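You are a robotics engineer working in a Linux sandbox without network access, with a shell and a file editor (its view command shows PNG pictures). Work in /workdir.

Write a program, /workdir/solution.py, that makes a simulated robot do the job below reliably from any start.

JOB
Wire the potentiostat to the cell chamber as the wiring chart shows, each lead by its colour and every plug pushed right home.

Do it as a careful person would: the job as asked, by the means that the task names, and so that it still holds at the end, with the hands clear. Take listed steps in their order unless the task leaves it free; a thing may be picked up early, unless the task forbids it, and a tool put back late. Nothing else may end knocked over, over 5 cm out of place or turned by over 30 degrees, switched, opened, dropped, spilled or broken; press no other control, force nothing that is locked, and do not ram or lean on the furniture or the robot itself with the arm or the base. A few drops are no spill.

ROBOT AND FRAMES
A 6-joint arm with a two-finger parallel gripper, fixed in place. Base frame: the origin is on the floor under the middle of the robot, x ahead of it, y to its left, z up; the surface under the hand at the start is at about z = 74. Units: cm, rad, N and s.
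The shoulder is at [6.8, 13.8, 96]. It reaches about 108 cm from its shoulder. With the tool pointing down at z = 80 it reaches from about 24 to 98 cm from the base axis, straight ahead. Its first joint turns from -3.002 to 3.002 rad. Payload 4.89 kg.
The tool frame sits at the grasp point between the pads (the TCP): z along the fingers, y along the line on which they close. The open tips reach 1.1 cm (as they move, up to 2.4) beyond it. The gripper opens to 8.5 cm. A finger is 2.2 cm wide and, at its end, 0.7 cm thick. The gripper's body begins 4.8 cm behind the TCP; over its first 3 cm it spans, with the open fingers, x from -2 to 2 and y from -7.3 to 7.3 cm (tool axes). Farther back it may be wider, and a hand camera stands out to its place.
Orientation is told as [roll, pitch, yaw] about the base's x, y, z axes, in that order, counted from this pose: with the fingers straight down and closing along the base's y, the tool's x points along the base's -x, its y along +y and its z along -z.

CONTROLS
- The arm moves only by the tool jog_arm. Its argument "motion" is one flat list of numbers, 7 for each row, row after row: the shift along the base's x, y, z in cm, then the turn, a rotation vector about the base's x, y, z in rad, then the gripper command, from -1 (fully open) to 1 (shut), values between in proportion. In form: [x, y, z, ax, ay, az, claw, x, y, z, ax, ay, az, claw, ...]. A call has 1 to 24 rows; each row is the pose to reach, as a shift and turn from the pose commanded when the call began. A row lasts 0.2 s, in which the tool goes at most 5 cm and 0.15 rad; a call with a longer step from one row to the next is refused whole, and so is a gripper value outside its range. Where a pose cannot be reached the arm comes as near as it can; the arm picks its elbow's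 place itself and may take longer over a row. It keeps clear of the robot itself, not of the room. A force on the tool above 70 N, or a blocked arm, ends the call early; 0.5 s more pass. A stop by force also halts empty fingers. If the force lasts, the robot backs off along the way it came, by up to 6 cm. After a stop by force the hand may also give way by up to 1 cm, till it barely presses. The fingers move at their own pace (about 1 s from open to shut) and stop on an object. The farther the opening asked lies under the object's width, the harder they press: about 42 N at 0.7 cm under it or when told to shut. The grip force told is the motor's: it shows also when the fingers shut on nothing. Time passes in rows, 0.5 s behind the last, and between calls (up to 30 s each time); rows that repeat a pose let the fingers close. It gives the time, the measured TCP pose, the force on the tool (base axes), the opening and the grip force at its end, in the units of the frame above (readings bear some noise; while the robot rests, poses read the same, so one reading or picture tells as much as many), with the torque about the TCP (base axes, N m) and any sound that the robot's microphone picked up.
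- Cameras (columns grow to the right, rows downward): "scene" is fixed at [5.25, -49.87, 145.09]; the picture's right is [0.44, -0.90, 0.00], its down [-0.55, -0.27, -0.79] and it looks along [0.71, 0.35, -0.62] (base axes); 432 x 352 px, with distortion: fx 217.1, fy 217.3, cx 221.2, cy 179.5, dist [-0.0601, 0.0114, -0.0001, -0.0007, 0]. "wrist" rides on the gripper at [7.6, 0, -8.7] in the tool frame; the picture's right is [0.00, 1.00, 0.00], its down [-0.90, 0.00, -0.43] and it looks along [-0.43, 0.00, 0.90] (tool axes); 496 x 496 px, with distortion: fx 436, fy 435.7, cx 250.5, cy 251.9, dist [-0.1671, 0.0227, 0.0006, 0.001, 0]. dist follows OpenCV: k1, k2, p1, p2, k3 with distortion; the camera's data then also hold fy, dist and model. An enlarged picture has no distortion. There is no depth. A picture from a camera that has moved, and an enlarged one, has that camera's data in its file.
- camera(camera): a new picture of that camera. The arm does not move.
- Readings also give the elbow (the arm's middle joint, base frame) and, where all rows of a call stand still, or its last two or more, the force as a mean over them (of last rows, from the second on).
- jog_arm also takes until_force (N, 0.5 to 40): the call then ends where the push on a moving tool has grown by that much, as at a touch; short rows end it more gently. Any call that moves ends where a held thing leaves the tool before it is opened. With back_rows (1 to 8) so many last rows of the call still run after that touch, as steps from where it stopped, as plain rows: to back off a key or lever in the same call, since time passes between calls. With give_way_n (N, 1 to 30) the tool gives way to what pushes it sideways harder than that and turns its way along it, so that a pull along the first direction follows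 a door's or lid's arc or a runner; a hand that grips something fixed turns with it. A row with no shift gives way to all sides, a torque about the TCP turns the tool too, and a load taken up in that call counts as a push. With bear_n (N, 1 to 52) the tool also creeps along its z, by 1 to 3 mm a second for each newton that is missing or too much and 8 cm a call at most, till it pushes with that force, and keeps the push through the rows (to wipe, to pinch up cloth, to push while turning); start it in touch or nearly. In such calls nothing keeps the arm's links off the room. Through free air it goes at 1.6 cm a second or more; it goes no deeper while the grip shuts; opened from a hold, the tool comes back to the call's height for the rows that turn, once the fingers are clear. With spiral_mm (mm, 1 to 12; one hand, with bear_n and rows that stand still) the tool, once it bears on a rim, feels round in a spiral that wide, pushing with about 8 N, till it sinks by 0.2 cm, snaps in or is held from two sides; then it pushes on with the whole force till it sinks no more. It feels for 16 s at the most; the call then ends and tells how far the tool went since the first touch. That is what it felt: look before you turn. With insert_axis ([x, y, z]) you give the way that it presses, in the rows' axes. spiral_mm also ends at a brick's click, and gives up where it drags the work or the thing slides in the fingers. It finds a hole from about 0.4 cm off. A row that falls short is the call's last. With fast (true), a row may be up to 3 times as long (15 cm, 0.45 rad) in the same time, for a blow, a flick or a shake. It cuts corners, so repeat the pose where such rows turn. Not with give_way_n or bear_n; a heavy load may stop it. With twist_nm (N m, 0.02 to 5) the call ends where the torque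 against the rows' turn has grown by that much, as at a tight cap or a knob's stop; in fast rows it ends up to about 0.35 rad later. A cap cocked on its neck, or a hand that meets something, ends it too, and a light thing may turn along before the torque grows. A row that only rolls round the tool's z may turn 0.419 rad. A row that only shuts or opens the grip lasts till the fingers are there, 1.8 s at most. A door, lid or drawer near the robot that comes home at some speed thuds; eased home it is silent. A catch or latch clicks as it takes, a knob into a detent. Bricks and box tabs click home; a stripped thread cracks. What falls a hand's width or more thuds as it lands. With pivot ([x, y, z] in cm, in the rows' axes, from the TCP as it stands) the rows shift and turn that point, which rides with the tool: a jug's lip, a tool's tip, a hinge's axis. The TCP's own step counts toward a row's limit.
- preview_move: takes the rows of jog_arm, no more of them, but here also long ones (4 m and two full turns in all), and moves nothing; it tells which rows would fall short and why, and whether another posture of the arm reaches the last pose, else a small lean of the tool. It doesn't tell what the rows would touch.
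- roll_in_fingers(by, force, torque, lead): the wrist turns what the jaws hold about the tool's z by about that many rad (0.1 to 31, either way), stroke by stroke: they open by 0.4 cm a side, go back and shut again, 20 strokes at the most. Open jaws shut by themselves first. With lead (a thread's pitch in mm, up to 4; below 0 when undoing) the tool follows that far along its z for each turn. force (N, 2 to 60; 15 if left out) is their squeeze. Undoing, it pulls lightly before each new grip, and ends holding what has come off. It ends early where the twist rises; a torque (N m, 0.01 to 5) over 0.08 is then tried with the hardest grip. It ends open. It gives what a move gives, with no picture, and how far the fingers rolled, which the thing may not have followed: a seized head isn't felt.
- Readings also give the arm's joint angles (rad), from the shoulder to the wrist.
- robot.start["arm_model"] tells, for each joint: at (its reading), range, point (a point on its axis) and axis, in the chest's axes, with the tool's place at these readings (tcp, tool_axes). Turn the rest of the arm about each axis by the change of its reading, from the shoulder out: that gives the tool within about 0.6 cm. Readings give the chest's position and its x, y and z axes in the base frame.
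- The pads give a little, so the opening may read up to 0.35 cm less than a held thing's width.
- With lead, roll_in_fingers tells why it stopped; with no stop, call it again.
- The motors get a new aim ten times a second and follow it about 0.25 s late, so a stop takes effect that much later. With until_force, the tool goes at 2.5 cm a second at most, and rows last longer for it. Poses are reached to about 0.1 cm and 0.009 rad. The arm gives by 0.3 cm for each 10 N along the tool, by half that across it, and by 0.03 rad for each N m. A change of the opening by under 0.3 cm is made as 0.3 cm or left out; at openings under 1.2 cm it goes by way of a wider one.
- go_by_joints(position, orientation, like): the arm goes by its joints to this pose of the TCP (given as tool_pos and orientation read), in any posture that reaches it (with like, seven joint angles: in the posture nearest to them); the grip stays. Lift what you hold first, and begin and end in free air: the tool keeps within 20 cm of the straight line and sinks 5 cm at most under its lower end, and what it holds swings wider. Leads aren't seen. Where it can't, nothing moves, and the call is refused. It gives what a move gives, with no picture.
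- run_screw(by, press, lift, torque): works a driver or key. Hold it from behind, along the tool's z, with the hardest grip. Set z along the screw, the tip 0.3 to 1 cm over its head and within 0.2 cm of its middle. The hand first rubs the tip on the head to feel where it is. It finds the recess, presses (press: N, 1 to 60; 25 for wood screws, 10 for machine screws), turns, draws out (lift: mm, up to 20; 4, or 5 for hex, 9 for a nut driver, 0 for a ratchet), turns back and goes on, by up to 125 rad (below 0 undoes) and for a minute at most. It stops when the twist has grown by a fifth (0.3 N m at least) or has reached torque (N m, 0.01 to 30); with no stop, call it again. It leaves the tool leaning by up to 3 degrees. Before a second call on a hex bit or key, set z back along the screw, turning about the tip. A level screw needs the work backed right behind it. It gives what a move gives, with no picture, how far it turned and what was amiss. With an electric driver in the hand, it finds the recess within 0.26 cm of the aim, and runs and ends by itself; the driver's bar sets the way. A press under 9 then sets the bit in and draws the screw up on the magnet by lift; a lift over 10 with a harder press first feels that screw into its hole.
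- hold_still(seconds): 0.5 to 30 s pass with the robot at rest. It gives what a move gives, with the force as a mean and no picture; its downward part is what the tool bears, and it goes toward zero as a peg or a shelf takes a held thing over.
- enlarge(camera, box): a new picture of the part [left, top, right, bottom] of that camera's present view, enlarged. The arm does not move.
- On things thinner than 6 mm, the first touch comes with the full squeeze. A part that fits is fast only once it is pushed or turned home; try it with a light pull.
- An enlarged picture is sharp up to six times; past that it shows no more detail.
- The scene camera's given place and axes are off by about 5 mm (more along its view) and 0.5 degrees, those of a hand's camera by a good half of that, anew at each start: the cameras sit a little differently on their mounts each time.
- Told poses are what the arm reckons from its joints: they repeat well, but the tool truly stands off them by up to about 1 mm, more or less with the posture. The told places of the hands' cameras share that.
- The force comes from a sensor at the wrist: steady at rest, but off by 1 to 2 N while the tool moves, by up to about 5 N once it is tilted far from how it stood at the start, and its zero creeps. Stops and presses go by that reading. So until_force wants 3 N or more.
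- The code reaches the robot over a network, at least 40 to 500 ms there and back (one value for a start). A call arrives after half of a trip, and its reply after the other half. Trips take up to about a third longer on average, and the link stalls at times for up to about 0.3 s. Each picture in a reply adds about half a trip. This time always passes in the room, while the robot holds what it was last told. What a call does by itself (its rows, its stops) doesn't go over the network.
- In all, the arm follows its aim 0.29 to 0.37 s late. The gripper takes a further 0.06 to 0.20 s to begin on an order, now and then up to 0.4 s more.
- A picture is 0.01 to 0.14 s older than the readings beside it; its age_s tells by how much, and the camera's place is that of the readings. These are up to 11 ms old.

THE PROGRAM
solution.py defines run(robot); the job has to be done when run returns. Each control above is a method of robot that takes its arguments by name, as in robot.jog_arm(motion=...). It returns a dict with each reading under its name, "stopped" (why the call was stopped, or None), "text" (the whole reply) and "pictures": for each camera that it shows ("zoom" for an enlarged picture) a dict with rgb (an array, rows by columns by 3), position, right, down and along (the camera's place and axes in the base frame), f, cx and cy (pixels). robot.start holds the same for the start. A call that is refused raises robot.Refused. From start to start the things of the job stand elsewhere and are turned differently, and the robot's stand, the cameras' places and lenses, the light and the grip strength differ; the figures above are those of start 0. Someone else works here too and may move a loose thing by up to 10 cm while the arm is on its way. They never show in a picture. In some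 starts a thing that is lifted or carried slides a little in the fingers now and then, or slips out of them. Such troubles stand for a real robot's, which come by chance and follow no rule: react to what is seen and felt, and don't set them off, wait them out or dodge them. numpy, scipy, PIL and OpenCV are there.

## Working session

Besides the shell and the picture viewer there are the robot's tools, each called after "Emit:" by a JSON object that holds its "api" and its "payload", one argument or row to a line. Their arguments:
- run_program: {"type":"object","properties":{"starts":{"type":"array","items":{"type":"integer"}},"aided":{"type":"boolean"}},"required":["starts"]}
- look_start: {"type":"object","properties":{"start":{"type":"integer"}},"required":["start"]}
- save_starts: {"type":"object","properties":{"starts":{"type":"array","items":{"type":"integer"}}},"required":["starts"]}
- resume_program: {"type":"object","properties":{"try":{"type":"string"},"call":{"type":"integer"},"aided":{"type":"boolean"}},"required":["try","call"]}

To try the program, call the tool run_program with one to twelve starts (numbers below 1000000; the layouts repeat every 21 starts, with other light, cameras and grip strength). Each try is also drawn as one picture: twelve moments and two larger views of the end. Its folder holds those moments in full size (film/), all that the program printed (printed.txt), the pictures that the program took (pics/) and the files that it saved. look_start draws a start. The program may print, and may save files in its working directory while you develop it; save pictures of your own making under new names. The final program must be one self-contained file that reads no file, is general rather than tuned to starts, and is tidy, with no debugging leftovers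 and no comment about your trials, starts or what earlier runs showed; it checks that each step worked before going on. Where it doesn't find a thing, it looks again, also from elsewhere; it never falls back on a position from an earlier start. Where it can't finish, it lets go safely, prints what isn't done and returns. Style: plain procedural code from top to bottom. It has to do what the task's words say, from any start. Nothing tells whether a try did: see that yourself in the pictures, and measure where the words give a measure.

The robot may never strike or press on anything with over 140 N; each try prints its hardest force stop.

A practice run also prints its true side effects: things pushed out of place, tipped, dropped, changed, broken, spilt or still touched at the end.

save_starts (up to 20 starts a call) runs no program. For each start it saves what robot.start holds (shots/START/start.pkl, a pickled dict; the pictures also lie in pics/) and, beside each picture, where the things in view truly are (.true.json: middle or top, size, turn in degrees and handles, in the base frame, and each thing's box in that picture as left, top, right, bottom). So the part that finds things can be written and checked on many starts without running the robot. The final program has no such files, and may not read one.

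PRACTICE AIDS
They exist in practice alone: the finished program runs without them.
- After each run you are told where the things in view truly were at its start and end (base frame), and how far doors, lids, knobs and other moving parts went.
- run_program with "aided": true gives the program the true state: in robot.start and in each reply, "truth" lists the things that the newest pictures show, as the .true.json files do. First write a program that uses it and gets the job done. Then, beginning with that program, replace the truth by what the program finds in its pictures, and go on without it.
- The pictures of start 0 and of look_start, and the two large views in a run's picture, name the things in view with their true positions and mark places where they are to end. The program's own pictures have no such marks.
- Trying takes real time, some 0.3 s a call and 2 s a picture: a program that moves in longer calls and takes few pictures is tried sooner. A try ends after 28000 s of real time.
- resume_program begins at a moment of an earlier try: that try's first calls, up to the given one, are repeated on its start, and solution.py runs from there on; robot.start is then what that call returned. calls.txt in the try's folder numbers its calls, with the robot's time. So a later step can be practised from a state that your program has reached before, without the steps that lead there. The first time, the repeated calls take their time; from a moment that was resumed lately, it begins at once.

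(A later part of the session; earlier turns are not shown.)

```bash
cd /workdir && sed -n 1,420p src/p5_steps.py
```

```text
# ---------------------------------------------------------------- getting to know the bench

def begin(robot):
    """The record of the job, with the hand camera's place on the tool."""
    view = mounted(robot.start['pictures']['wrist'], np.zeros(6))
    tool = tool_axes(robot.start['orientation'])
    lens = {key: view[key] for key in ('f', 'fy', 'cx', 'cy', 'dist') if key in view}
    lens.update(at=(view['at'] - robot.start['tool_pos']) @ tool, axes=view['axes'] @ tool, size=len(view['rgb']))
    return {'robot': robot, 'now': robot.start, 'lens': lens, 'mount': np.zeros(6), 'opening': WIDE,
            'boxes': {}, 'faces': {}, 'edge': 0.0, 'seated': set(), 'felt': set(), 'seen': {}, 'snapped': False}


def overview(job, x, pitch):
    """Views from high up along the whole bench."""
    rise_to(job, CARRY)
    views = []
    for y in (-20, 4, 28, 52)[::1 if hand_pose(job)[1] < 16 else -1]:
        move(job, [x, y, OVERVIEW, 0, pitch, 0])
        views.append(look(job))
    return views


def find_boxes(job):
    """Finds both boxes, the bench's edge and where the leads lie."""
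    views = []
    for x, pitch in ((32, -0.15), (36, -0.45), (48, -0.1)):
        views += overview(job, x, pitch)
        found = {name: find_panel(views, name, (38, -35), (88, 60)) for name in LABELS}
        if all(matches.sum() > 1.6 for _, matches in found.values()):
            break
    else:
        return False
    job['boxes'] = {name: pose for name, (pose, _) in found.items()}
    job['edge'] = find_bench_edge(views, min(pose[0] for pose in job['boxes'].values()))
    spotted = {colour: [] for colour in CHART}
    for view in views:
        plan = map_bench(job, view, (job['edge'] - 2, view['at'][1] - 30), (88, view['at'][1] + 30))
        for colour in CHART:
            spotted[colour] += spot_plugs(plan, colour)
    for colour, entries in spotted.items():
        if entries:
            job['seen'][colour] = middle_of(max(entries, key=lambda entry: entry[0])[1])
    return True


def crowding(job, name, other):
    """How far the other box stands sideways from the path to this box's nearest socket; below 0 it is in the path."""
    depth, width, _ = BOX_SIZE[other]
    footprint = place(job['boxes'][other], lattice(np.linspace(0, depth, 12), (-width / 2, width / 2), [0]))
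    ahead, left, _ = in_axes_of(job['boxes'][name], footprint).T
    left = (left * np.sign(left.mean()))[(ahead > -10) & (ahead < -0.5)]
    return left.min(initial=np.inf) - SOCKETS[0, 1]


def make_room(job):
    """Slides a box sideways if it stands in front of the other one's sockets; tells whether they are free."""
    for name, other in itertools.permutations(LABELS):
        for _ in range(3):
            gap = crowding(job, name, other)
            if gap > 3:
                break
            pose, (depth, width, _) = job['boxes'][other], BOX_SIZE[other]
            side = np.sign(pose[1] - job['boxes'][name][1])
            away = side * level_axes(pose[2])[1]
            start = place(pose, [depth / 2, -side * (width / 2 + 2.5), 4.5])
            rise_to(job, CARRY)
            job['opening'] = 5.5
            move(job, [*start[:2], CARRY, 0, 0, pose[2] + side * np.pi / 2])
            if not shift(job, (start[2] - CARRY) * UP, 1, until_force=8):
                return False
            shift(job, (6.6 - gap) * away, 0.4, until_force=40)
            slid = (hand_pose(job)[:3] - start) @ away - 1.4
            shift(job, -1.5 * away, 1)
            rise_to(job, CARRY)
            job['opening'] = WIDE
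            middle = place(pose, SOCKETS[2]) + slid * away
            move(job, facing(job, middle, 34, pose[2], -0.3, 0.1))
            pose, matches = find_panel([look(job)], other, middle[:2] - 16, middle[:2] + 16)
            if matches.sum() < 1.6:
                return False
            job['boxes'][other] = pose
    return all(crowding(job, *names) > 3 for names in itertools.permutations(LABELS))


def measure_boxes(job):
    """Views each panel from three sides, which fixes its pose and the camera's mount, and learns its lettering."""
    sightings, fronts = [], {}
    for name in sorted(LABELS, key=lambda name: abs(job['boxes'][name][1] - hand_pose(job)[1])):
        pose = job['boxes'][name]
        middle = place(pose, SOCKETS[2] + UP)
        for turn, pitch in ((0.5, -0.3), (-0.5, -0.3), (0, -0.6)):
            move(job, facing(job, middle, 26, pose[2] + turn, pitch, 0.1))
            fronts[name] = view = look_closely(job, middle, 11)
            pose, matches = find_panel([view], name, pose[:2] - 14, pose[:2] + 14)
            if matches.sum() < 1.2:
                pose = job['boxes'][name]
                continue
            job['boxes'][name] = pose
            for index in np.flatnonzero(matches > 0.3):
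                centre, clarity = find_socket(view, place(pose, SOCKETS[index]), pose[2], 0.42)
                sightings.append((view, name, index, project(view, centre)))
    if any(sum(entry[1] == name for entry in sightings) < 4 for name in LABELS):
        return False
    job['mount'], job['boxes'] = adjust(sightings, job['boxes'])
    job['faces'] = {name: lettering(mounted(fronts[name], job['mount']), job['boxes'][name]) for name in LABELS}
    return True


# ---------------------------------------------------------------- taking a plug

def socket_of(colour, name):
    return LABELS[name].index(CHART[colour][list(LABELS).index(name)])


def socket_place(job, colour, name, out=0.0):
    """The middle of the socket that takes that lead, or a point so far in front of it."""
    return place(job['boxes'][name], SOCKETS[socket_of(colour, name)] - [out, 0, 0])


def is_seated(job, view, colour, plug):
    """Whether a plug that was spotted on the bench's plan is really one that sits in a socket."""
    sight = unit(middle_of(plug) - view['at'])
    return any(np.linalg.norm(np.cross(socket_place(job, colour, name, BODY / 2) - view['at'], sight)) < 1.5
               for name in LABELS if (colour, name) in job['seated'])


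def plugs_near(job, view, colour, point, reach):
    """The plan round a point and the loose plugs of that colour on it."""
    plan = map_bench(job, view, point[:2] - reach, point[:2] + reach)
    return plan, [(match, plug) for match, plug in spot_plugs(plan, colour) if not is_seated(job, view, colour, plug)]


def plugs_in_close_view(job, view, colour, point):
    """The plan round a point and the loose plugs on it that both colour and outline bear out."""
    plan, spotted = plugs_near(job, view, colour, point, 6)
    fits = [(match, *right_way_round(view, plug)) for match, plug in spotted if match > 0.6]
    return plan, [plug for match, plug, outline in fits if outline > 0.45 and match + outline > 1.32]


def front_of_boxes(job):
    return min(place(pose, [0, side, 0])[0] for pose in job['boxes'].values() for side in (-10, 10))


def find_plugs(job, colour, count):
    """Looks for so many loose plugs of a lead, first where it should lie and then all over the bench."""
    front = front_of_boxes(job)
    spots = [np.array([x, y, BENCH]) for x in (front - 10, front + 12) for y in (-35, -12, 12, 35, 58)]
    if colour in job['seen']:
        spots = sorted(spots + [job['seen'][colour]], key=lambda spot: np.linalg.norm(spot - job['seen'][colour]))
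    rise_to(job, CARRY)
    job['opening'] = WIDE
    found = []
    for spot in spots:
        station = facing(job, spot, 44, 0, 0.1)
        station[0] = max(station[0], 32)
        move(job, station)
        for _, guess in plugs_near(job, look(job), colour, spot, 28)[1][:4]:
            if len(found) < count and all(np.linalg.norm(guess[:3] - plug[:3]) > 1.1 for plug, _ in found):
                point = middle_of(guess)
                plan, plugs = plugs_in_close_view(job, look_closely(job, point, 7), colour, point)
                found += [(plug, plan) for plug in plugs
                          if all(np.linalg.norm(middle_of(plug) - middle_of(other)) > 1.1 for other, _ in found)]
        if len(found) >= count or (found and spot is not spots[0]):
            break
    return found


def grip_pose(plug):
    point = plug[:3] - GRIP_BACK * pin_axis(plug)
    return np.array([*point[:2], max(point[2], BENCH + PLUG_RADIUS) + GRIP_ABOVE, 0, 0, wound(point, plug[3])])


def room_for_hand(job, pose):
    """How far the hand, down at that pose, stays from the robot, the boxes and the seated plugs; below 0 it can't."""
    room = np.hypot(*pose[:2]) - NEAREST
    for name, box in job['boxes'].items():
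        depth, width, _ = BOX_SIZE[name]
        blocks = [((depth / 2, 0), (depth / 2, width / 2), (2.0, 5.5))]
        blocks += [((-PLUG_END / 2, SOCKETS[socket_of(colour, name), 1]), (PLUG_END / 2, PLUG_RADIUS), (1.1, 2.3))
                   for colour, where in job['seated'] if where == name]
        for middle, half, (along, across) in blocks:
            hand = place(pose[[0, 1, 5]], lattice(np.linspace(-along, along, 5), np.linspace(-across, across, 11), [0]))
            room = min(room, (np.abs(in_axes_of(box, hand)[:, :2] - middle) - half).max(-1).min())
    return room


def clutter(plan, poses):
    """How much cord or plug lies where the fingers would come down, for each pose (x, y, yaw), from 0 to 1."""
    cords = np.max([plan[colour] for colour in CHART], 0)
    return read_plan(plan, cords, poses, np.linspace(-1.2, 1.2, 9), np.r_[-2:-0.9:0.25, 1:2.1:0.25])


def best_plug(job, found, failed):
    """The plug that is easiest to take, of those that the hand has room for and has not failed on, or None."""
    choices = []
    for plug, plan in found:
        pose = grip_pose(plug)
        if room_for_hand(job, pose) > 0 and all(np.linalg.norm(plug[:3] - other[:3]) > 1 for other in failed):
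            choices.append((8 * clutter(plan, pose[[0, 1, 5]]) + 3 * abs(wrap(pose[5] - plug[3])), plug))
    return min(choices, key=lambda choice: choice[0])[1] if choices else None


def take_plug(job, colour, plug):
    """Views a plug from close by and grips it; gives its pose in the hand (ahead, left, up, yaw, rise) or None."""
    job['opening'] = AJAR
    for _ in range(3):
        hover, views = grip_pose(plug), []
        hover[2] = CARRY
        for aside in (5, 0):
            move(job, hover + [*(aside * level_axes(hover[5])[1] + aside / 5 * UP), 0, 0, 0])
            views.append(look_closely(job, middle_of(plug), 5.5))
        plan, plugs = plugs_in_close_view(job, views[-1], colour, middle_of(plug))
        if not plugs:
            return None
        before, plug = plug, min(plugs, key=lambda entry: np.linalg.norm(middle_of(entry) - middle_of(plug)))
        if np.linalg.norm(plug[:3] - before[:3]) < 1.5 and abs(wrap(plug[3] - before[3])) < 0.3:
            break
    plug, _ = fit_plug(views, plug, 0.0005)
    if plug[2] < BENCH + PLUG_RADIUS + 0.25 and abs(plug[4]) < 0.06:
        plug, _ = fit_plug(views, np.r_[plug[:2], BENCH + PLUG_RADIUS, plug[3], 0], 0.03)
    pose = grip_pose(plug)
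    if room_for_hand(job, pose) < 0:
        return None
    pose[2] = max(pose[2], BENCH + FINGERTIP + (0.4 if clutter(plan, pose[[0, 1, 5]]) > 0.04 else 0.18))
    move(job, np.r_[pose[:2], BENCH + 11, pose[3:]])
    if not move(job, pose, 0.5, until_force=8) and hand_pose(job)[2] > pose[2] + 0.3:
        return None
    set_grip(job, SHUT)
    if not holds_plug(job):
        set_grip(job, AJAR)
        return None
    offset = level_axes(pose[5]) @ (plug[:3] - hand_pose(job)[:3])
    return np.array([offset[0], 0, offset[2] - 0.08, 0, plug[4]])


# ---------------------------------------------------------------- bringing a plug to its socket

def carry(job, way, stride, **limits):
    """Goes through the poses; tells whether nothing held the lead back and the plug is still in the hand."""
    return all(move(job, pose, stride, **limits) and holds_plug(job) for pose in way)


def vantage(job, colour, name):
    """The pose from which the camera sees the lettering round a socket."""
    return facing(job, socket_place(job, colour, name), 25, job['boxes'][name][2], -0.7, 0.14)


def within_hoist(x, y):
    """The point nearest to (x, y) over which the arm reaches the hoisting height."""
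    offset = np.array([x - 6, y])
    return np.r_[offset * min(1, FARTHEST / np.linalg.norm(offset)) + [6, 0], HOIST]


def hoist(job):
    """Draws the whole lead out toward the robot and up, till it hangs clear of the boxes and the other leads."""
    here = hand_pose(job)
    x = min(max(here[0] - 12, job['edge'] + 7, NEAREST + 2), front_of_boxes(job) - 8)
    span = np.sqrt(max(FARTHEST ** 2 - (x - 6) ** 2, 400))
    top = within_hoist(x, np.clip(here[1], -span, span))
    way = [here[:3] + 2 * UP, [x, here[1], CARRY + 4], top]
    if carry(job, [np.r_[point, here[3:]] for point in way], 2, until_force=8):
        return True
    # A cord that is caught on a box's foot comes free under a firmer pull from above, which eases that side up.
    sides = [place(pose, [4.5, side, 0]) for pose in job['boxes'].values() for side in (-12.5, 12.5)]
    above = within_hoist(*min(sides, key=lambda side: abs(side[1] - here[1]))[:2])
    way = [[*above[:2], max(hand_pose(job)[2], CARRY + 2)], above, top]
    return holds_plug(job) and carry(job, [np.r_[point, here[3:]] for point in way], 2, until_force=22)


def clear_spot(job, colour, wish):
    """A spot near the wished one that is clear of other leads, the boxes, the bench's edge and the robot."""
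    front = front_of_boxes(job)
    plan = map_bench(job, look(job), (job['edge'], wish[1] - 22), (front, wish[1] + 22), 0.2)
    cords = ndimage.gaussian_filter(np.max([plan[other] for other in CHART if other != colour], 0), 3 / plan['step'])
    x, y, _ = np.moveaxis(plan['grid'], -1, 0)
    cost = (40 * cords + ~plan['seen'] + np.hypot(x - wish[0], y - wish[1]) / 8 + np.maximum(x + 10 - front, 0) / 3
            + np.maximum(job['edge'] + 8 - x, 0) + np.maximum(NEAREST + 5 - np.hypot(x, y), 0))
    job['seen'][colour] = plan['grid'].reshape(-1, 3)[np.argmin(cost)]
    return job['seen'][colour][:2]


def lay_out(job, colour, name):
    """Lands the free plug of the hanging lead on the other box's side and pays the cord out toward the socket."""
    socket, goal = socket_place(job, colour, name), vantage(job, colour, name)
    side = np.sign(sum(pose[1] - job['boxes'][name][1] for pose in job['boxes'].values()))
    wish = np.array([(job['edge'] + front_of_boxes(job)) / 2, socket[1] + 32 * side])
    ahead = 5.5 * level_axes(goal[5])[0, :2]
    if not carry(job, [np.r_[within_hoist(*wish + ahead), 0, 0, goal[5]]], 2.5):
        return False
    above = within_hoist(*clear_spot(job, colour, wish) + ahead)
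    taut = np.sqrt(max((HANG - 4) ** 2 - np.sum((goal[:2] - above[:2]) ** 2), 400))
    way = [above, [*above[:2], BENCH + HANG - 1], [*goal[:2], BENCH + taut], goal[:3]]
    return carry(job, [np.r_[point, 0, 0, goal[5]] for point in way], 2)


def bring_over(job, colour, name):
    """Brings the second plug of a lead along the front of the boxes to its socket."""
    here, goal = hand_pose(job), vantage(job, colour, name)
    way = [here[:3] + 2 * UP, [min(here[0], front_of_boxes(job) - 5), here[1], CARRY]]
    return carry(job, [np.r_[point, here[3:]] for point in way] + [np.r_[goal[:3], 0, 0, goal[5]]], 2, until_force=8)


def put_down(job, colour):
    """Lays what the hand holds on a clear part of the bench and takes the hand away."""
    here = hand_pose(job)
    job['seen'][colour] = np.r_[here[:2], BENCH]
    if job['opening'] == SHUT and job['now']['gripper_width'] > 0.15:
        lane = (job['edge'] + front_of_boxes(job)) / 2
        if move(job, [lane + 3, here[1], BENCH + 24, 0, 0, here[5]], 2, until_force=8):
            spot = clear_spot(job, colour, [lane, here[1]])
            move(job, [*spot, BENCH + 10, 0, 0, here[5]], 2, until_force=8)
        move(job, [*hand_pose(job)[:2], BENCH + FINGERTIP + 0.6, 0, 0, here[5]], 1, until_force=5)
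    let_go(job)


def shift_by_cord(job, colour):
    """Moves a lead by a pinch on its cord where no plug of it can be taken; tells whether a cord was seen."""
    spot = job['seen'].get(colour, hand_pose(job))
    rise_to(job, CARRY)
    job['opening'] = WIDE
    for distance, reach in ((44, 26), (24, 7)):
        station = facing(job, np.r_[spot[:2], BENCH], distance, 0, 0.1, 0.2)
        move(job, np.r_[max(station[0], NEAREST), station[1:]])
        plan = map_bench(job, look(job), spot[:2] - reach, spot[:2] + reach, height=0.3)
        points = plan['grid'][plan[colour] > 0.6]
        points = points[(points[:, 0] > job['edge'] + 2) & (points[:, 0] < front_of_boxes(job) + 14)]
        poses = np.array([[x, y, yaw] for x, y, _ in points[::len(points) // 200 + 1] for yaw in np.r_[-1.5:1.6:0.2]])
        if not len(poses):
            return False
        along = np.linspace(-1.2, 1.2, 7)
        thin = read_plan(plan, plan[colour], poses, along, [0]) - read_plan(plan, plan[colour], poses, along, (-0.5, 0.5))
        merit = thin - 4 * clutter(plan, poses) - np.linalg.norm(poses[:, :2] - spot[:2], axis=1) / 25
        poses = [np.r_[x, y, CARRY, 0, 0, yaw] for x, y, yaw in poses[np.argsort(-merit)][thin[np.argsort(-merit)] > 0.4]]
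        spot = next((pose for pose in poses if room_for_hand(job, pose) > 0.5), None)
        if spot is None:
            return False
    job['opening'] = AJAR
    move(job, spot)
    shift(job, (BENCH + FINGERTIP + 0.03 - CARRY) * UP, 0.5, until_force=6)
    set_grip(job, SHUT)
    if job['now']['gripper_width'] > 0.15:
        shift(job, 8 * UP, 1, until_force=8)
    put_down(job, colour)
    return True


def let_go(job):
    set_grip(job, AJAR)
    rise_to(job, CARRY)


# ---------------------------------------------------------------- plugging in

def check_box(job, name):
    """Follows a box's pose by its lettering, from farther back if it has moved; tells whether it was seen."""
    pose, likeness = follow_box(look(job), job['faces'][name], job['boxes'][name], 0.9)
    if likeness < 0.45:
        middle = place(job['boxes'][name], SOCKETS[2] + UP)
        move(job, facing(job, middle, 36, job['boxes'][name][2], -0.45, 0.1), 2, until_force=12)
        pose, likeness = follow_box(look(job), job['faces'][name], job['boxes'][name], 10.5)
    if likeness > 0.45:
        job['boxes'][name] = pose
    return likeness > 0.45


def plug_in_hand(pose, held):
    """The held plug's pose with the TCP at that pose."""
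    axes = (tool_axes(pose[3:]) * [-1, 1, -1]).T
    return np.r_[pose[:3] + held[:3] @ axes, pose[5] + held[3], held[4] - pose[4]]


def hold_of(pose, plug):
    """The inverse of plug_in_hand."""
    axes = (tool_axes(pose[3:]) * [-1, 1, -1]).T
    return np.r_[axes @ (plug[:3] - pose[:3]), plug[3] - pose[5], plug[4] + pose[4]]


def pin_tip(pose, held):
    plug = plug_in_hand(pose, held)
    return plug[:3] + PIN * pin_axis(plug)


def aimed(held, point, yaw, lean=0.0):
    """The pose of the TCP that puts the held plug's tip at a point, with the pin level but for a lean."""
    pose = np.array([0, 0, 0, 0, np.clip(held[4], -0.3, 0.25) + lean - 0.004, yaw])
    return np.r_[point - pin_tip(pose, held), pose[3:]]


def slid(held, along, tilt):
    """A plug's pose in the hand after it has slid forward and tilted up between the pads."""
    return held + [along + GRIP_BACK * (np.cos(tilt) - 1), 0, GRIP_BACK * np.sin(tilt), 0, tilt]


def sight_pin(job, colour, name, held):
    """From one view of both: the plug's pose in the hand, or None if it isn't held well, and its socket's middle."""
    box, pose = job['boxes'][name], hand_pose(job)
    view = look_closely(job, plug_in_hand(pose, held)[:3], 4.2)
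    fits = []
    for tilt in np.arange(-0.32, 0.33, 0.04):
        plugs = np.array([plug_in_hand(pose, slid(held, along, tilt - held[4])) for along in np.arange(-1.2, 1.3, 0.1)])
        fits.append(fit_plug([view], plugs[np.argmax(outline_match(view, plugs))], 0.01))
    plug, match = max(fits, key=lambda fit: fit[1] - 0.04 * abs(fit[0][4] + pose[4] - held[4]))
    held = hold_of(pose, plug)
    # The outline shows only part of a tilt, and a very small one not reliably.
    held[4] = held[4] + np.clip(0.3 * held[4], -0.03, 0.03) + 0.008 if abs(held[4] + 0.008) > 0.028 else 0
    socket, clarity = find_socket(view, socket_place(job, colour, name), box[2], 0.5)
    socket = view['at'] + (socket - view['at']) * (BENCH + SOCKETS[0, 2] - view['at'][2]) / (socket - view['at'])[2]
    return held if match > 0.5 else None, socket if clarity > 0.2 else socket_place(job, colour, name)


def push(job, inward, distance, force):
    """Creeps along the socket's axis till the force is reached."""
    count = int(np.clip(np.ceil(distance / 0.1), 1, 24))
    jog(job, [[*inward * distance * (row + 1) / count, 0, 0, 0] for row in range(count)], until_force=force)


def pin_depth(job, held, socket, yaw):
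    return (pin_tip(hand_pose(job), held) - socket) @ level_axes(yaw)[0]
```

```bash
cd /workdir && sed -n 420,1000p src/p5_steps.py
```

```text
def start_pin(job, held, socket, yaw):
    """Gets the pin into the hole, feeling for it where it meets the rim; gives the plug's pose in the hand or None."""
    inward = level_axes(yaw)[0]
    for _ in range(3):
        for _ in range(2):
            move(job, aimed(held, socket - 0.4 * inward, yaw), 0.5, until_force=9)
        push(job, inward, PIN + 0.7, 9)
        touch = pin_depth(job, held, socket, yaw)
        if job['snapped'] or touch > FREE_DEPTH - 0.3:
            return held
        jog(job, [np.zeros(6)] * 3, bear_n=10, spiral_mm=6, insert_axis=inward.tolist())
        depth = pin_depth(job, held, socket, yaw)
        if job['snapped'] or depth - touch > 0.7 or (depth - touch > 0.25 and depth > 0.9):
            return np.r_[held[0] + max(-touch, 0), held[1:4], (held[4] + hand_pose(job)[4] - 0.015) / 2]
        # A touch that comes early or late shows how far the plug was misjudged along the line of sight.
        held = held + np.clip(0.1 - touch, -0.8, 0.8) * np.array([1, 0, -0.94, 0, 0])
        shift(job, -(max(depth, touch, 0) + 1.2) * inward, 0.5)
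    return None


def push_home(job, held, socket, yaw):
    """Pushes till the started plug snaps in, rocking it a little if it binds; gives how far it still stands out."""
    for lean, force in ((0, 18), (0.04, 20), (-0.03, 20), (0.01, 26)):
        if not job['snapped']:
            move(job, aimed(held, pin_tip(hand_pose(job), held), yaw, lean), 0.5)
            push(job, level_axes(yaw)[0], max(PIN - pin_depth(job, held, socket, yaw), 0) + 0.25 + force / 50, force)
    return PIN - pin_depth(job, held, socket, yaw)


def press_again(job, socket, yaw, out):
    """Takes a new, straight grip on a plug that stands so far out and pushes; tells whether it was there."""
    held, inward = np.array([GRIP_BACK, 0, -GRIP_ABOVE, 0, 0]), level_axes(yaw)[0]
    pose = aimed(held, socket + (PIN - np.clip(out, 0, 1.2)) * inward, yaw)
    let_go(job)
    move(job, np.r_[pose[:2], CARRY, pose[3:]])
    move(job, pose, 0.5, until_force=8)
    set_grip(job, SHUT)
    if not holds_plug(job):
        return False
    job['snapped'] = False
    push_home(job, held, socket, yaw)
    return True


def insert(job, colour, name, held):
    """Aims the held plug at its socket and pushes it in; tells whether it sits there."""
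    if not (carry(job, [vantage(job, colour, name)], 2, until_force=10) and check_box(job, name)):
        return False
    yaw = job['boxes'][name][2]
    inward = level_axes(yaw)[0]
    goal = aimed(held, socket_place(job, colour, name, STAND_OFF), yaw)
    if not (carry(job, [goal + [*(6 * UP - 1.5 * inward), 0, 0, 0]], 2.5) and carry(job, [goal], 0.5, until_force=6)):
        return False
    held, socket = sight_pin(job, colour, name, held)
    job['snapped'] = False
    held = None if held is None else start_pin(job, held, socket, yaw)
    if held is None:
        return False
    out = push_home(job, held, socket, yaw)
    return job['snapped'] or press_again(job, socket, yaw, out)


def wire_lead(job, colour):
    """Plugs in the loose ends of a lead, the far box first so that the other end stays on its own side."""
    failed = []
    for _ in range(7):
        open_ends = [name for name in LABELS if (colour, name) not in job['seated']]
        if not open_ends:
            return
        found = find_plugs(job, colour, len(open_ends))
        plug = best_plug(job, found, failed)
        if found:
            job['seen'][colour] = middle_of(found[0][0] if plug is None else plug)
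        if plug is None:
            if shift_by_cord(job, colour):
                continue
            return
        name = max(open_ends, key=lambda name: np.linalg.norm(socket_place(job, colour, name) - plug[:3]))
        held = take_plug(job, colour, plug)
        brought = held is not None and (hoist(job) and lay_out(job, colour, name) if len(open_ends) == 2
                                        else bring_over(job, colour, name))
        if brought and insert(job, colour, name, held):
            job['seated'].add((colour, name))
            let_go(job)
        else:
            failed.append(plug)
            put_down(job, colour)


# ---------------------------------------------------------------- checking the work

def seating(job, view, colour, name):
    """How far a plug stands out of its socket in the view, or None if it isn't seen there."""
    yaw, socket = job['boxes'][name][2], socket_place(job, colour, name)
    outs = np.arange(-0.2, 1.5, 0.05)
    plugs = np.array([[*socket_place(job, colour, name, out), yaw, 0] for out in outs])
    best = np.argmax(outline_match(view, plugs))
    plan = map_bench(job, view, socket[:2] - 9, socket[:2] + 9, height=SOCKETS[0, 2])
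    shown = read_plan(plan, plan[colour], plugs[best, [0, 1, 3]], np.linspace(-2.8, -1.2, 5), (-0.35, 0, 0.35))
    return outs[best] if shown > 0.5 else None


def check_plugs(job, name):
    """Looks at a box's plugs and presses on each that doesn't show as home; tells whether none needed that."""
    rise_to(job, CARRY)
    job['opening'] = WIDE
    middle = place(job['boxes'][name], SOCKETS[2] - [1, 0, 0])
    move(job, facing(job, middle, 26, job['boxes'][name][2], -0.3, 0.1))
    check_box(job, name)
    view = look_closely(job, middle, 10)
    outs = {colour: seating(job, view, colour, name) for colour in CHART if (colour, name) in job['seated']}
    doubtful = [colour for colour, out in outs.items()
                if (0.2 if out is None else out) > (0.27 if (colour, name) in job['felt'] else 0.12)]
    for colour in doubtful:
        if press_again(job, socket_place(job, colour, name), job['boxes'][name][2], outs[colour] or 0):
            job['felt'].add((colour, name))
        else:
            job['seated'].discard((colour, name))
        let_go(job)
    return not doubtful


def run(robot):
    job = begin(robot)
    if not (find_boxes(job) and make_room(job) and measure_boxes(job)):
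        rise_to(job, OVERVIEW)
        print('Not done: no lead is plugged in, as the two panels were not found and free.')
        return
    for _ in range(3):
        for colour in CHART:
            wire_lead(job, colour)
        unsure = [name for name in LABELS if not check_plugs(job, name)]
        missing = [f'{colour} at the {name}' for colour in CHART for name in LABELS
                   if (colour, name) not in job['seated']]
        if not (unsure or missing):
            break
    rise_to(job, OVERVIEW)
    if missing:
        print('Not plugged in:', ', '.join(missing))
    if unsure:
        print('Not every plug was seen to be right home at:', ', '.join(unsure))
    if not (unsure or missing):
        print('Done: all ten plugs are home.')
```

```bash
cd /workdir && cat src/p3_plugs.py
```

```text
# ---------------------------------------------------------------- seeing the plugs

def map_bench(job, view, low, high, step=0.1, height=PLUG_RADIUS):
    """A plan of part of the bench that tells for each colour how much each spot shows it, from 0 to 1."""
    grid = bench_grid(low, high, step, BENCH + height)
    colours, seen = sample(view, grid)
    for name, pose in job['boxes'].items():
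        depth, width, height = BOX_SIZE[name]
        seen &= ~hidden_by(view, grid, place(pose, [0, 0, 0]), level_axes(pose[2]),
                           (0, -width / 2 - 0.2, 0), (depth + 0.2, width / 2 + 0.2, height + 0.1))
    for side in (-1, 1):
        seen &= ~hidden_by(view, grid, view['tcp'], view['tool'].T * [[1], [side], [1]],
                           (-3, view['opening'] / 2 - 0.1, -6), (1.3, 8, FINGERTIP))
    top = seen & (grid[..., 0] > job['edge'] + 0.5)
    plan = {'grid': grid, 'step': step, 'seen': seen}
    if top.sum() < 200:
        return dict(plan, **{name: np.zeros(seen.shape) for name in list(TINT) + ['white']})
    colours = colours - np.median(colours[top], 0)
    tint = colours[..., [0, 2]] - colours[..., 1:2]
    for name, wanted in TINT.items():
        along, astray = tint @ wanted, np.abs(tint @ [wanted[1], -wanted[0]])
        plan[name] = np.clip(((along - astray) / np.dot(wanted, wanted) - 0.15) / 0.45, 0, 1) * seen
    light = np.clip(128 + 80 * colours.mean(-1) * top, 0, 255).astype(np.uint8)
    lighter = (light.astype(float) - cv2.medianBlur(light, int(2.5 / step) * 2 + 1)) / 80
    paleness = np.clip((0.45 - np.linalg.norm(tint - [0.12, -0.08], axis=-1)) / 0.2, 0, 1)
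    plan['white'] = np.clip((lighter - 0.1) / 0.25, 0, 1) * paleness * seen
    return plan


def read_plan(plan, layer, poses, along, across):
    """The mean of a layer of the plan over a patch of spots, for each pose (x, y, yaw)."""
    spots = place(poses, lattice(along, across, [0]))[..., :2]
    cells = (spots - plan['grid'][0, 0, :2]) / plan['step']
    return ndimage.map_coordinates(layer, np.moveaxis(cells, -1, 0), order=1).mean(-1)


def plug_match(plan, colour, poses):
    """How much the plan shows a plug of that colour at each pose (x, y, yaw); 1 is perfect."""
    own, body = plan[colour], np.linspace(-2.7, -0.3, 5)
    return (0.6 * read_plan(plan, own, poses, body, (-0.38, 0, 0.38))
            - 0.4 * read_plan(plan, own, poses, body, (-1.05, 1.05))
            + 0.2 * read_plan(plan, own, poses, (-3.4, -3.9, -4.4, -4.8), [0])
            - 0.2 * read_plan(plan, own, poses, (-3.9, -4.4), (-0.65, 0.65))
            - 0.3 * read_plan(plan, own, poses, (0.5, 1.0), (-0.5, 0.5))
            - 0.2 * read_plan(plan, own, poses, (2.3, 2.7, 3.1), [0])
            + 0.2 * read_plan(plan, plan['gold'] - own * (colour != 'yellow'), poses, (0.6, 1.0, 1.4), [0]))


def spot_plugs(plan, colour):
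    """The plugs of one colour on the plan as (match, pose), the clearest first."""
    blob = cv2.GaussianBlur(plan[colour].astype(np.float32), (0, 0), 0.5 / plan['step'])
    peaks = (blob == ndimage.maximum_filter(blob, int(1.5 / plan['step']))) & (blob > 0.4)
    ways = lattice(np.arange(0, 2 * np.pi, 0.13), np.arange(0.3, 2.8, 0.3))
    fronts = np.c_[ways[:, 1] * np.cos(ways[:, 0]), ways[:, 1] * np.sin(ways[:, 0]), ways[:, 0]]
    found = []
    for x, y, _ in plan['grid'][peaks][np.argsort(-blob[peaks])[:12]]:
        guesses = fronts + [x, y, 0]
        pose, match = climb(lambda poses: plug_match(plan, colour, poses),
                            guesses[np.argmax(plug_match(plan, colour, guesses))], np.diag([0.1, 0.1, 0.06]), 2)
        found.append((match, np.array([pose[0], pose[1], BENCH + PLUG_RADIUS, wrap(pose[2]), 0.0])))
    kept = []
    for match, plug in sorted(found, key=lambda entry: -entry[0]):
        if match > 0.55 and all(np.linalg.norm(middle_of(plug) - middle_of(other)) > 1.1 for _, other in kept):
            kept.append((match, plug))
    return kept


def middle_of(plug):
    return plug[:3] - BODY / 2 * pin_axis(plug)


def outline_match(view, plugs):
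    """For each plug pose, how well the outlines of pin, body and tail lie on edges in the picture."""
    axis = pin_axis(plugs)[:, None]
    front = plugs[:, None, :3]
    ray = unit(front - 1.3 * axis - view['at'])
    side = unit(np.cross(axis, ray))
    ahead = np.cross(ray, side)
    rim = np.cross(side, axis) * -np.sign((axis * ray).sum(-1, keepdims=True))
    shape = np.concatenate([OUTLINE, OUTLINE * [1, -1, 1, -1, 1]])
    points = front + shape[:, :1] * axis + shape[:, 1:2] * side + shape[:, 2:3] * rim
    normals = shape[:, 3:4] * side + shape[:, 4:] * ahead
    pixel = np.linalg.norm(plugs[0, :3] - view['at']) / view['f']
    return contrast(view, points, normals, (1.5 * pixel, max(0.06, 2.2 * pixel), 0.15)).mean(-1)


def fit_plug(views, plug, firmness):
    """The plug's pose refined on its outline, and the match; firmness holds its height and rise near the given."""
    def score(plugs):
        lifted = plugs[:, 2] - GRIP_BACK * np.sin(plugs[:, 4] - plug[4]) - plug[2]
        doubt = 0.3 * (lifted / 0.1) ** 2 + np.log1p(((plugs[:, 4] - plug[4]) / 0.01) ** 2)
        return np.mean([outline_match(view, plugs) for view in views], 0) - firmness * doubt

    ahead, left, _ = level_axes(plug[3])
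    ray = unit(middle_of(plug) - views[-1]['at'])
    strides = [[*ahead * 0.12, 0, 0], [*left * 0.12, 0, 0], [*ray * 0.2, 0, 0],
               [*left * 0.06, 0.04, 0], [*UP * 0.08, 0, 0.04]]
    return climb(score, plug, strides, 4)


def right_way_round(view, plug):
    """Of a plug and its reverse, the one whose outline fits the view better, and the match."""
    reverse = np.r_[plug[:3] - (BODY + 0.2) * pin_axis(plug), wrap(plug[3] + np.pi), 0]
    return max((fit_plug([view], way, 0.01) for way in (plug, reverse)), key=lambda fit: fit[1])
```

```bash
cd /workdir && cat src/p2_panels.py && cat tracer.py devsol.py tr.py summ.py shf.sh && ls runs && nproc
```

```text
# ---------------------------------------------------------------- seeing the boxes

def socket_match(view, name, poses):
    """For each pose of a box, how much each of its five sockets looks like one, from 0 to 1."""
    offsets = np.array([[0, 0.62, 0], [0, -0.62, 0], [0, 0, 0.6], [0, 0, -0.6],
                        [0, 1.6, 0], [0, -1.6, 0], [0, 1.2, -1.2], [0, -1.2, -1.2]])
    colours, seen = sample(view, place(poses, SOCKETS[:, None] + offsets))
    disc, panel = colours[..., :4, :], colours[..., 4:, :]
    change, wanted = disc.mean(-2) - panel.mean(-2), unit(DISC_COLOUR[name])
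    along = (change * wanted).sum(-1)
    astray = np.linalg.norm(change - along[..., None] * wanted, axis=-1)
    uneven = np.linalg.norm(disc.std(-2), axis=-1) + np.linalg.norm(panel.std(-2), axis=-1)
    scale = 0.35 * np.linalg.norm(DISC_COLOUR[name], axis=1) + 0.65 * np.abs(along)
    return np.clip((along - astray - uneven) / scale, 0, 1) * seen.all(-1)


def find_panel(views, name, low, high):
    """The pose of a box whose panel lies within the bounds, and the match of each of its sockets."""
    grid = bench_grid(low, high, 0.2, BENCH + SOCKETS[0, 2])
    guesses = [np.zeros(3)]
    for view in views:
        colours, seen = sample(view, grid)
        blob = cv2.GaussianBlur(colours, (0, 0), 3) - cv2.GaussianBlur(colours, (0, 0), 7)
        blob = np.linalg.norm(blob, axis=-1) * seen
        peaks = (blob == ndimage.maximum_filter(blob, 7)) & (blob > 0.1)
        spots = grid[peaks][np.argsort(-blob[peaks])[:250]]
        if len(spots):
            poses = np.concatenate([np.c_[spots[:, :2] - left * level_axes(yaw)[1, :2], np.full(len(spots), yaw)]
                                    for yaw in np.radians(np.arange(-60, 61, 3)) for left in SOCKETS[:, 1]])
            guesses += list(poses[np.argsort(-socket_match(view, name, poses).sum(-1))[:25]])
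    nudges = lattice(np.linspace(-0.4, 0.4, 5), np.linspace(-0.4, 0.4, 5), (-0.025, 0, 0.025))
    poses = (np.array(guesses)[:, None] + nudges).reshape(-1, 3)
    matches = np.max([socket_match(view, name, poses) for view in views], 0)
    best = np.argmax(matches.sum(-1))
    return poses[best], matches[best]


def find_socket(view, centre, yaw, reach):
    """The middle of the socket near centre in a panel's plane, and how clearly its hole shows."""
    _, left, _ = level_axes(yaw)
    turns = np.linspace(0, 2 * np.pi, 24, endpoint=False)[:, None]
    spokes = np.cos(turns) * left + np.sin(turns) * UP
    span = max(0.05, 1.3 * np.linalg.norm(centre - view['at']) / view['f'])

    def hole(middles):
        dark, seen = sample(view, middles[:, None] + (HOLE_RADIUS - span) * spokes)
        light, _ = sample(view, middles[:, None] + (HOLE_RADIUS + RING_RADIUS) / 2 * spokes)
        return (np.tanh((light - dark).mean(-1)) * seen).mean(-1)

    def score(middles):
        rim = contrast(view, middles[:, None] + DISC_RADIUS * spokes, spokes, (span, 2 * span))
        return rim.mean(-1) + hole(middles)

    steps = np.arange(-reach, reach + 0.01, 0.06)
    guesses = centre + lattice(steps, steps) @ [left, UP]
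    middle, _ = climb(score, guesses[np.argmax(score(guesses))], [0.03 * left, 0.03 * UP], 3)
    return middle, hole(middle[None])[0]


def adjust(sightings, boxes):
    """The camera mount's error and the boxes' poses that best explain the sockets seen from several sides."""
    names = list(boxes)

    def misfit(values):
        errors = [values[:3] / 0.3, values[3:6] / 0.006]
        for view, name, index, pixel in sightings:
            pose = values[6 + 3 * names.index(name):][:3]
            errors.append((project(mounted(view, values[:6]), place(pose, SOCKETS[index])) - pixel) / 0.7)
        return np.concatenate(errors)

    start = np.concatenate([np.zeros(6)] + [boxes[name] for name in names])
    values = optimize.least_squares(misfit, start, loss='soft_l1', x_scale='jac').x
    return values[:6], {name: values[6 + 3 * i:][:3] for i, name in enumerate(names)}


def lettering(view, poses):
    """The brightness over the lettered strip above the sockets, scaled for correlation, for each pose of a box."""
    colours, seen = sample(view, place(poses, lattice([0], np.arange(-9.4, 9.5, 0.2), np.arange(4.2, 6.9, 0.2))))
    light = colours.mean(-1)
    light = (light - (light * seen).sum(-1, keepdims=True) / (seen.sum(-1, keepdims=True) + 1e-9)) * seen
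    return light / (np.linalg.norm(light, axis=-1, keepdims=True) + 1e-9)


def follow_box(view, face, pose, reach):
    """The pose within reach of the given one at which a box's known lettering shows, and its correlation."""
    steps = np.arange(-reach, reach + 0.01, 0.3)
    guesses = pose + lattice(steps, steps, np.arange(-reach, reach + 0.01, max(reach / 8, 0.9)) / 22)
    likeness = np.concatenate([lettering(view, part) @ face for part in np.array_split(guesses, len(steps) ** 2 // 20)])
    return max((climb(lambda poses: lettering(view, poses) @ face, guess, np.diag([0.1, 0.1, 0.015]), 4)
                for guess in guesses[np.argsort(-likeness)[:3]]), key=lambda fit: fit[1])


def find_bench_edge(views, front):
    """The x at which the bench's colour ends, looking back from the boxes' front."""
    grid = bench_grid((front - 45, -15), (front - 3, 50), 0.25, BENCH)
    colours, seen = (np.concatenate(part, 1) for part in zip(*[sample(view, grid) for view in views]))
    rows = seen.sum(1) > 40
    tints = np.array([np.median(row[mask] - row[mask].mean(-1, keepdims=True), 0)
                      for row, mask in zip(colours[rows], seen[rows])])
    foreign = np.linalg.norm(tints - np.median(tints[-20:], 0), axis=1) > 0.09
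    xs = grid[rows, 0, 0]
    return xs[foreign].max() if foreign.any() else xs.min()


"""dev only: traces core's steps into log.txt / trace.pkl"""
import numpy as np, pickle, time, traceback, importlib.util, shutil
def fmt(v,d=0):
        if 'robot' in v: return 'job'
        if 'log' in v: return 'view#%s'%v.get('n')
        if 'grid' in v: return 'plan'
        return '{'+', '.join(f'{k}:{fmt(x)}' for k,x in v.items())+'}'
    if isinstance(v,np.ndarray): return str(np.round(v,3).tolist()) if v.size<=12 else f'array{v.shape}'
    if isinstance(v,(list,tuple)): return '['+', '.join(fmt(x) for x in v[:6])+(' ...' if len(v)>6 else '')+']'
    if isinstance(v,(float,np.floating)): return '%.3f'%v
    return str(v)
def slim(v):
        if 'robot' in v: return {k:slim(x) for k,x in v.items() if k not in('robot','now')}
        if 'grid' in v: return 'plan'
        return {k:slim(x) for k,x in v.items() if k not in('log','rgb')}
    if isinstance(v,(list,tuple)): return [slim(x) for x in v]
    if isinstance(v,set): return set(v)
    if isinstance(v,np.ndarray): return v.copy()
    return v
SKIP={'wrap','unit','level_axes','tool_axes','place','in_axes_of','pin_axis','lattice','bench_grid','climb','mounted','make_view','project','sample','hidden_by','contrast','socket_match','lettering','map_bench','read_plan','plug_match','middle_of','outline_match','hand_pose','wound','jog','move','shift','rise_to','set_grip','holds_plug','finish_view','look','look_closely','facing','socket_of','socket_place','is_seated','grip_pose','plug_in_hand','hold_of','aimed','spot_plugs','run','begin','front_of_boxes','arm_turn','within_hoist','slid','pin_depth','clutter','room_for_hand','vantage','pin_tip','carry','let_go'}
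def traced(robot,entry='run',prepare=None):
    shutil.copy('/workdir/core.py','core_used.py')
    spec=importlib.util.spec_from_file_location('core','/workdir/core.py'); core=importlib.util.module_from_spec(spec); spec.loader.exec_module(core)
    st={'n':0,'d':0,'truth':None}; f=open('log.txt','w',buffering=1); pk=open('trace.pkl','wb')
    def log(*a): print('  '*st['d']+' '.join(map(str,a)),file=f)
    class Proxy:
        start=robot.start; Refused=robot.Refused
        def __getattr__(self,name):
            def call(**kw):
                r=getattr(robot,name)(**kw); st['n']+=1
                if r.get('pictures'):
                    for p in r['pictures'].values(): p['n']=st['n']
                    st['truth']=r.get('truth'); log(f"#{st['n']} {name} {kw.get('camera')} {kw.get('box','')}")
                    pickle.dump(('pic',st['n'],st['truth']),pk)
                elif 'tool_pos' in r:
                    ex={k:fmt(v) for k,v in kw.items() if k!='motion'}
                    log(f"#{st['n']} t{r['clock']:.0f} {name if name!='jog_arm' else len(kw['motion'])//7} {ex or ''} {r['tool_pos']} {r['orientation']} F{r['force']} w{r['gripper_width']}",*(['STOP',str(r['stopped'])[:110]] if r['stopped'] else []),*(['HEARD',r['heard']] if r.get('heard') else []))
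                return r
            return call
    def hook(name,fn):
        def w(*a,**k):
            n0=st['n']; big=any(isinstance(x,dict) and 'robot' in x for x in a) and name not in('room_for_hand','plugs_near','push','best_plug')
            args=slim(a)
            if big: log('>',name,fmt(list(a[1:]))); st['d']+=1
            try: r=fn(*a,**k)
            finally:
                if big: st['d']-=1
            log('<',name,'' if big else fmt([x for x in a if not(isinstance(x,dict) and 'robot' in x)])[:150],'=',fmt(r)[:400])
            pickle.dump(('call',name,n0,st['n'],args,slim(r)),pk); pk.flush()
            return r
        return w
    for name,fn in list(vars(core).items()):
        if callable(fn) and getattr(fn,'__module__',None)=='core' and name not in SKIP: setattr(core,name,hook(name,fn))
    core.print=lambda *a:(print(*a),log('PRINT',*a))
    try:
        if prepare: prepare(core,Proxy(),log)
        else: core.run(Proxy())
    except Exception:
        log(traceback.format_exc()); print(traceback.format_exc()[-600:])
import sys; sys.path.insert(0,'/workdir')
from tracer import traced
def run(robot): traced(robot)
import pickle, numpy as np, glob, importlib
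from dev import load
import core
def records(d):
    out=[]
    with open(d+'/trace.pkl','rb') as f:
        while True:
            try: out.append(pickle.load(f))
            except Exception: break
    return out
def truths(recs): return {r[1]:r[2] for r in recs if r[0]=='pic'}
def calls(recs,name): return [r for r in recs if r[0]=='call' and r[1]==name]
import functools
@functools.lru_cache(None)
def picmap(d):
    fs=[f for f in glob.glob(f'{d}/pics/*.png') if int(f.split('/')[-1].split('_')[0])>0]
    fs.sort(key=lambda f:int(f.split('/')[-1].split('_')[0]))
    ns=[r[1] for r in records(d) if r[0]=='pic']
    return dict(zip(ns,fs[len(fs)-len(ns):])) if len(fs)>=len(ns) else dict(zip(ns,fs))
def picfile(d,n): return picmap(d).get(n)
def revive(d,v):
    p=load(picfile(d,v['n'])); w=dict(v); w['rgb']=p['rgb']; w['log']=core.make_view(p,np.zeros(6))['log']; return w
def true_plug(truth,colour,near):
    c=[t for t in truth or [] if t['name']==colour+' plug']
    if not c: return None
    t=min(c,key=lambda t:np.linalg.norm(np.array(t['centre'])-near[:3]))
    return t if np.linalg.norm(np.array(t['centre'])-near[:3])<4 else None
"""compact step summary"""
import sys,re
for d in sys.argv[1:]:
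    print('==',d); line=''
    for l in open(d+'/log.txt'):
        t=l.strip()
        m=re.match(r'#(\d+) ',t)
        if m: n=m.group(1)
        if t.startswith('> wire_lead'): print(line); line=t[13:-1].upper()+':'
        elif t.startswith('> find_plugs'): line+=f' |#{n}'
        elif t.startswith('< find_plugs'): line+=' found%d'%t.count('plan')
        elif re.match(r'< (take_plug|hoist|lay_out|bring_over|check_box|start_pin|insert|press_again|shift_by_cord|make_room|check_plugs) ',t):
            k=t.split()[1]; bad=t.endswith(('False','None'))
            if bad: line+=f' !{k}#{n}'
            elif k not in('take_plug','lay_out','check_box','start_pin'): line+=' '+k
        elif 'spiral_mm' in t: line+=' spiral'
        elif t.startswith('> push_home'): line+=' p'
        elif 'until_force' in t and re.search(r"'(18|25)'",t): line+='+'
        elif t.startswith('> put_down'): line+=' putdown'
        if 'HEARD' in t: line+='('+t.split('HEARD')[1].strip()[:12]+')'
        if t.startswith(('PRINT','Traceback')): line+='\n'+t[:150]
    print(line)
sh () 
{ 
    awk -v a=$2 -v b=$3 '{if(match($0,/#[0-9]+ /)&&$1~/^#/){n=substr($1,2)+0}} n>=a&&n<=b' runs/$1/log.txt | sed 's/^ *//; s/stopped in row \([0-9]*\): the force on the tool changed/S\1/; s/until_force/uf/' | cut -c1-${4:-170}
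}
002_start1
003_start0
004_start0
005_start0
006_start0
006_start1
006_start12
006_start18
006_start2
006_start3
006_start4
006_start5
006_start6
006_start7
006_start8
006_start9
007_start10
007_start11
007_start12
007_start13
007_start14
007_start15
007_start16
007_start17
007_start19
008_start18
008_start2
009_start0
010_start0
010_start14
010_start3
010_start6
011_start1
011_start12
011_start5
011_start6
012_start17
012_start5
013_start10
013_start18
013_start5
013_start8
2
```

```bash
cd /workdir && cat tmp/rise2.py; cat aim.py; cat mont.py; ls runs/013_start5 runs/013_start5/pics | head -30
```

```text
import sys; sys.path.insert(0,'/workdir')
import numpy as np,tr,core,pickle
for d in sys.argv[1:]:
    recs=tr.records(d); T=tr.truths(recs); fits=tr.calls(recs,'fit_plug'); takes=tr.calls(recs,'take_plug')
    for s in tr.calls(recs,'sight_pin'):
        F=[x for x in fits if s[2]<x[2]<=s[3]]; v=F[0][4][0][0]; prior=s[4][3]
        best=max(F,key=lambda f:f[5][1]); t=tr.true_plug(T[v['n']],s[4][1],best[5][0])
        tk=[x for x in takes if x[3]<=s[2]][-1]; bf=[x for x in fits if tk[2]<x[2]<=tk[3] and len(x[4][0])==2]
        tb=tr.true_plug(T[bf[0][4][0][-1]['n']],s[4][1],bf[0][5][0]); pitch=-np.arcsin(v['tool'][0,2]*np.cos(0)+0) 
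        tool=v['tool']; pitch=np.arcsin(tool[2,0])
        h=s[5][0]; tru=np.radians(t['tilt']-90)+pitch if t else np.nan
        if h is None or abs(h[4])>0 or abs(tru)>0.04 or abs(prior[4])>0:
            print(d[-7:],s[3],s[4][1][:3],s[4][2][:3],'bench true',tb and (tb['centre'][2],round(np.radians(tb['tilt']-90),2)),'fit z %.2f r %+.2f'%(bf[0][5][0][2],bf[0][5][0][4]),'| hand true r %+.3f z %.1f'%(tru,t['centre'][2] if t else 0),'raw r %+.3f z %.2f m %.2f'%(best[5][0][4]+pitch,best[5][0][2],best[5][1]),'used',None if h is None else round(h[4],3))
import sys,re,numpy as np,tr,core
for d in sys.argv[1:]:
    recs=tr.records(d); poses={}
    for l in open(d+'/log.txt'):
        m=re.match(r"\s*#(\d+) t\d+ \S+ (\{.*?\})? *(\[.*?\]) (\[.*?\]) F(\[.*?\])",l)
        if m: poses[int(m.group(1))]=(np.r_[eval(m.group(3)),eval(m.group(4))],m.group(2) or '','snap' in l,eval(m.group(5)))
    adj=tr.calls(recs,'adjust'); print('==',d,np.round(adj[0][5][0],3) if adj else '')
    sp={r[3]:r for r in tr.calls(recs,'sight_pin')}
    ins=tr.calls(recs,'insert')
    for r in tr.calls(recs,'start_pin'):
        _,held,socket,yaw=r[4][:4]; A=core.level_axes(yaw); s=sp[r[2]]; end=[i for i in ins if i[2]<=r[2]<=i[3]][0][3]
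        out=f"{s[4][1][:3]} {s[4][2][:3]} prior {s[4][3][2]:.2f} held {held[0]:.2f} {held[1]:+.2f} {held[2]:.2f} y{held[3]:+.3f} r{held[4]:+.3f} |"
        for n in range(r[2]+3,end+1):
            if n in poses and poses[n][1]:
                p=poses[n][0]; e=A@(core.pin_tip(p,held)-socket); k=re.findall(r"'([\d.]+)'",poses[n][1])[0]
                out+=f" {k}:({e[0]:.2f} {e[1]:+.2f} {e[2]:+.2f}){'*' if poses[n][2] else ''}"
        print(out[:210])
import sys
from PIL import Image, ImageDraw
def mont(files,out,cols=3,scale=1.0,labels=None):
    ims=[Image.open(f).convert('RGB') if isinstance(f,str) else Image.fromarray(f) for f in files]
    w=int(max(i.width for i in ims)*scale);h=int(max(i.height for i in ims)*scale)
    rows=(len(ims)+cols-1)//cols
    M=Image.new('RGB',(w*min(cols,len(ims)),h*rows))
    d=ImageDraw.Draw(M)
    for k,i in enumerate(ims):
        if scale!=1: i=i.resize((int(i.width*scale),int(i.height*scale)),Image.LANCZOS)
        M.paste(i,((k%cols)*w,(k//cols)*h))
        t=labels[k] if labels else (files[k].split('/')[-1] if isinstance(files[k],str) else str(k))
        d.text(((k%cols)*w+3,(k//cols)*h+3),t,fill=(255,255,0))
    M.save(out)
if __name__=='__main__':
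    mont(sys.argv[4:],sys.argv[1],int(sys.argv[2]),float(sys.argv[3]))
runs/013_start5:
calls.txt
core_used.py
film
film.png
log.txt
pics
printed.txt
solution.py
trace.pkl

runs/013_start5/pics:
000_scene.json
000_scene.png
000_wrist.json
000_wrist.png
002_wrist.json
002_wrist.png
004_wrist.json
004_wrist.png
007_wrist.json
007_wrist.png
009_wrist.json
009_wrist.png
012_zoom.json
012_zoom.png
014_zoom.json
014_zoom.png
016_zoom.json
016_zoom.png
```

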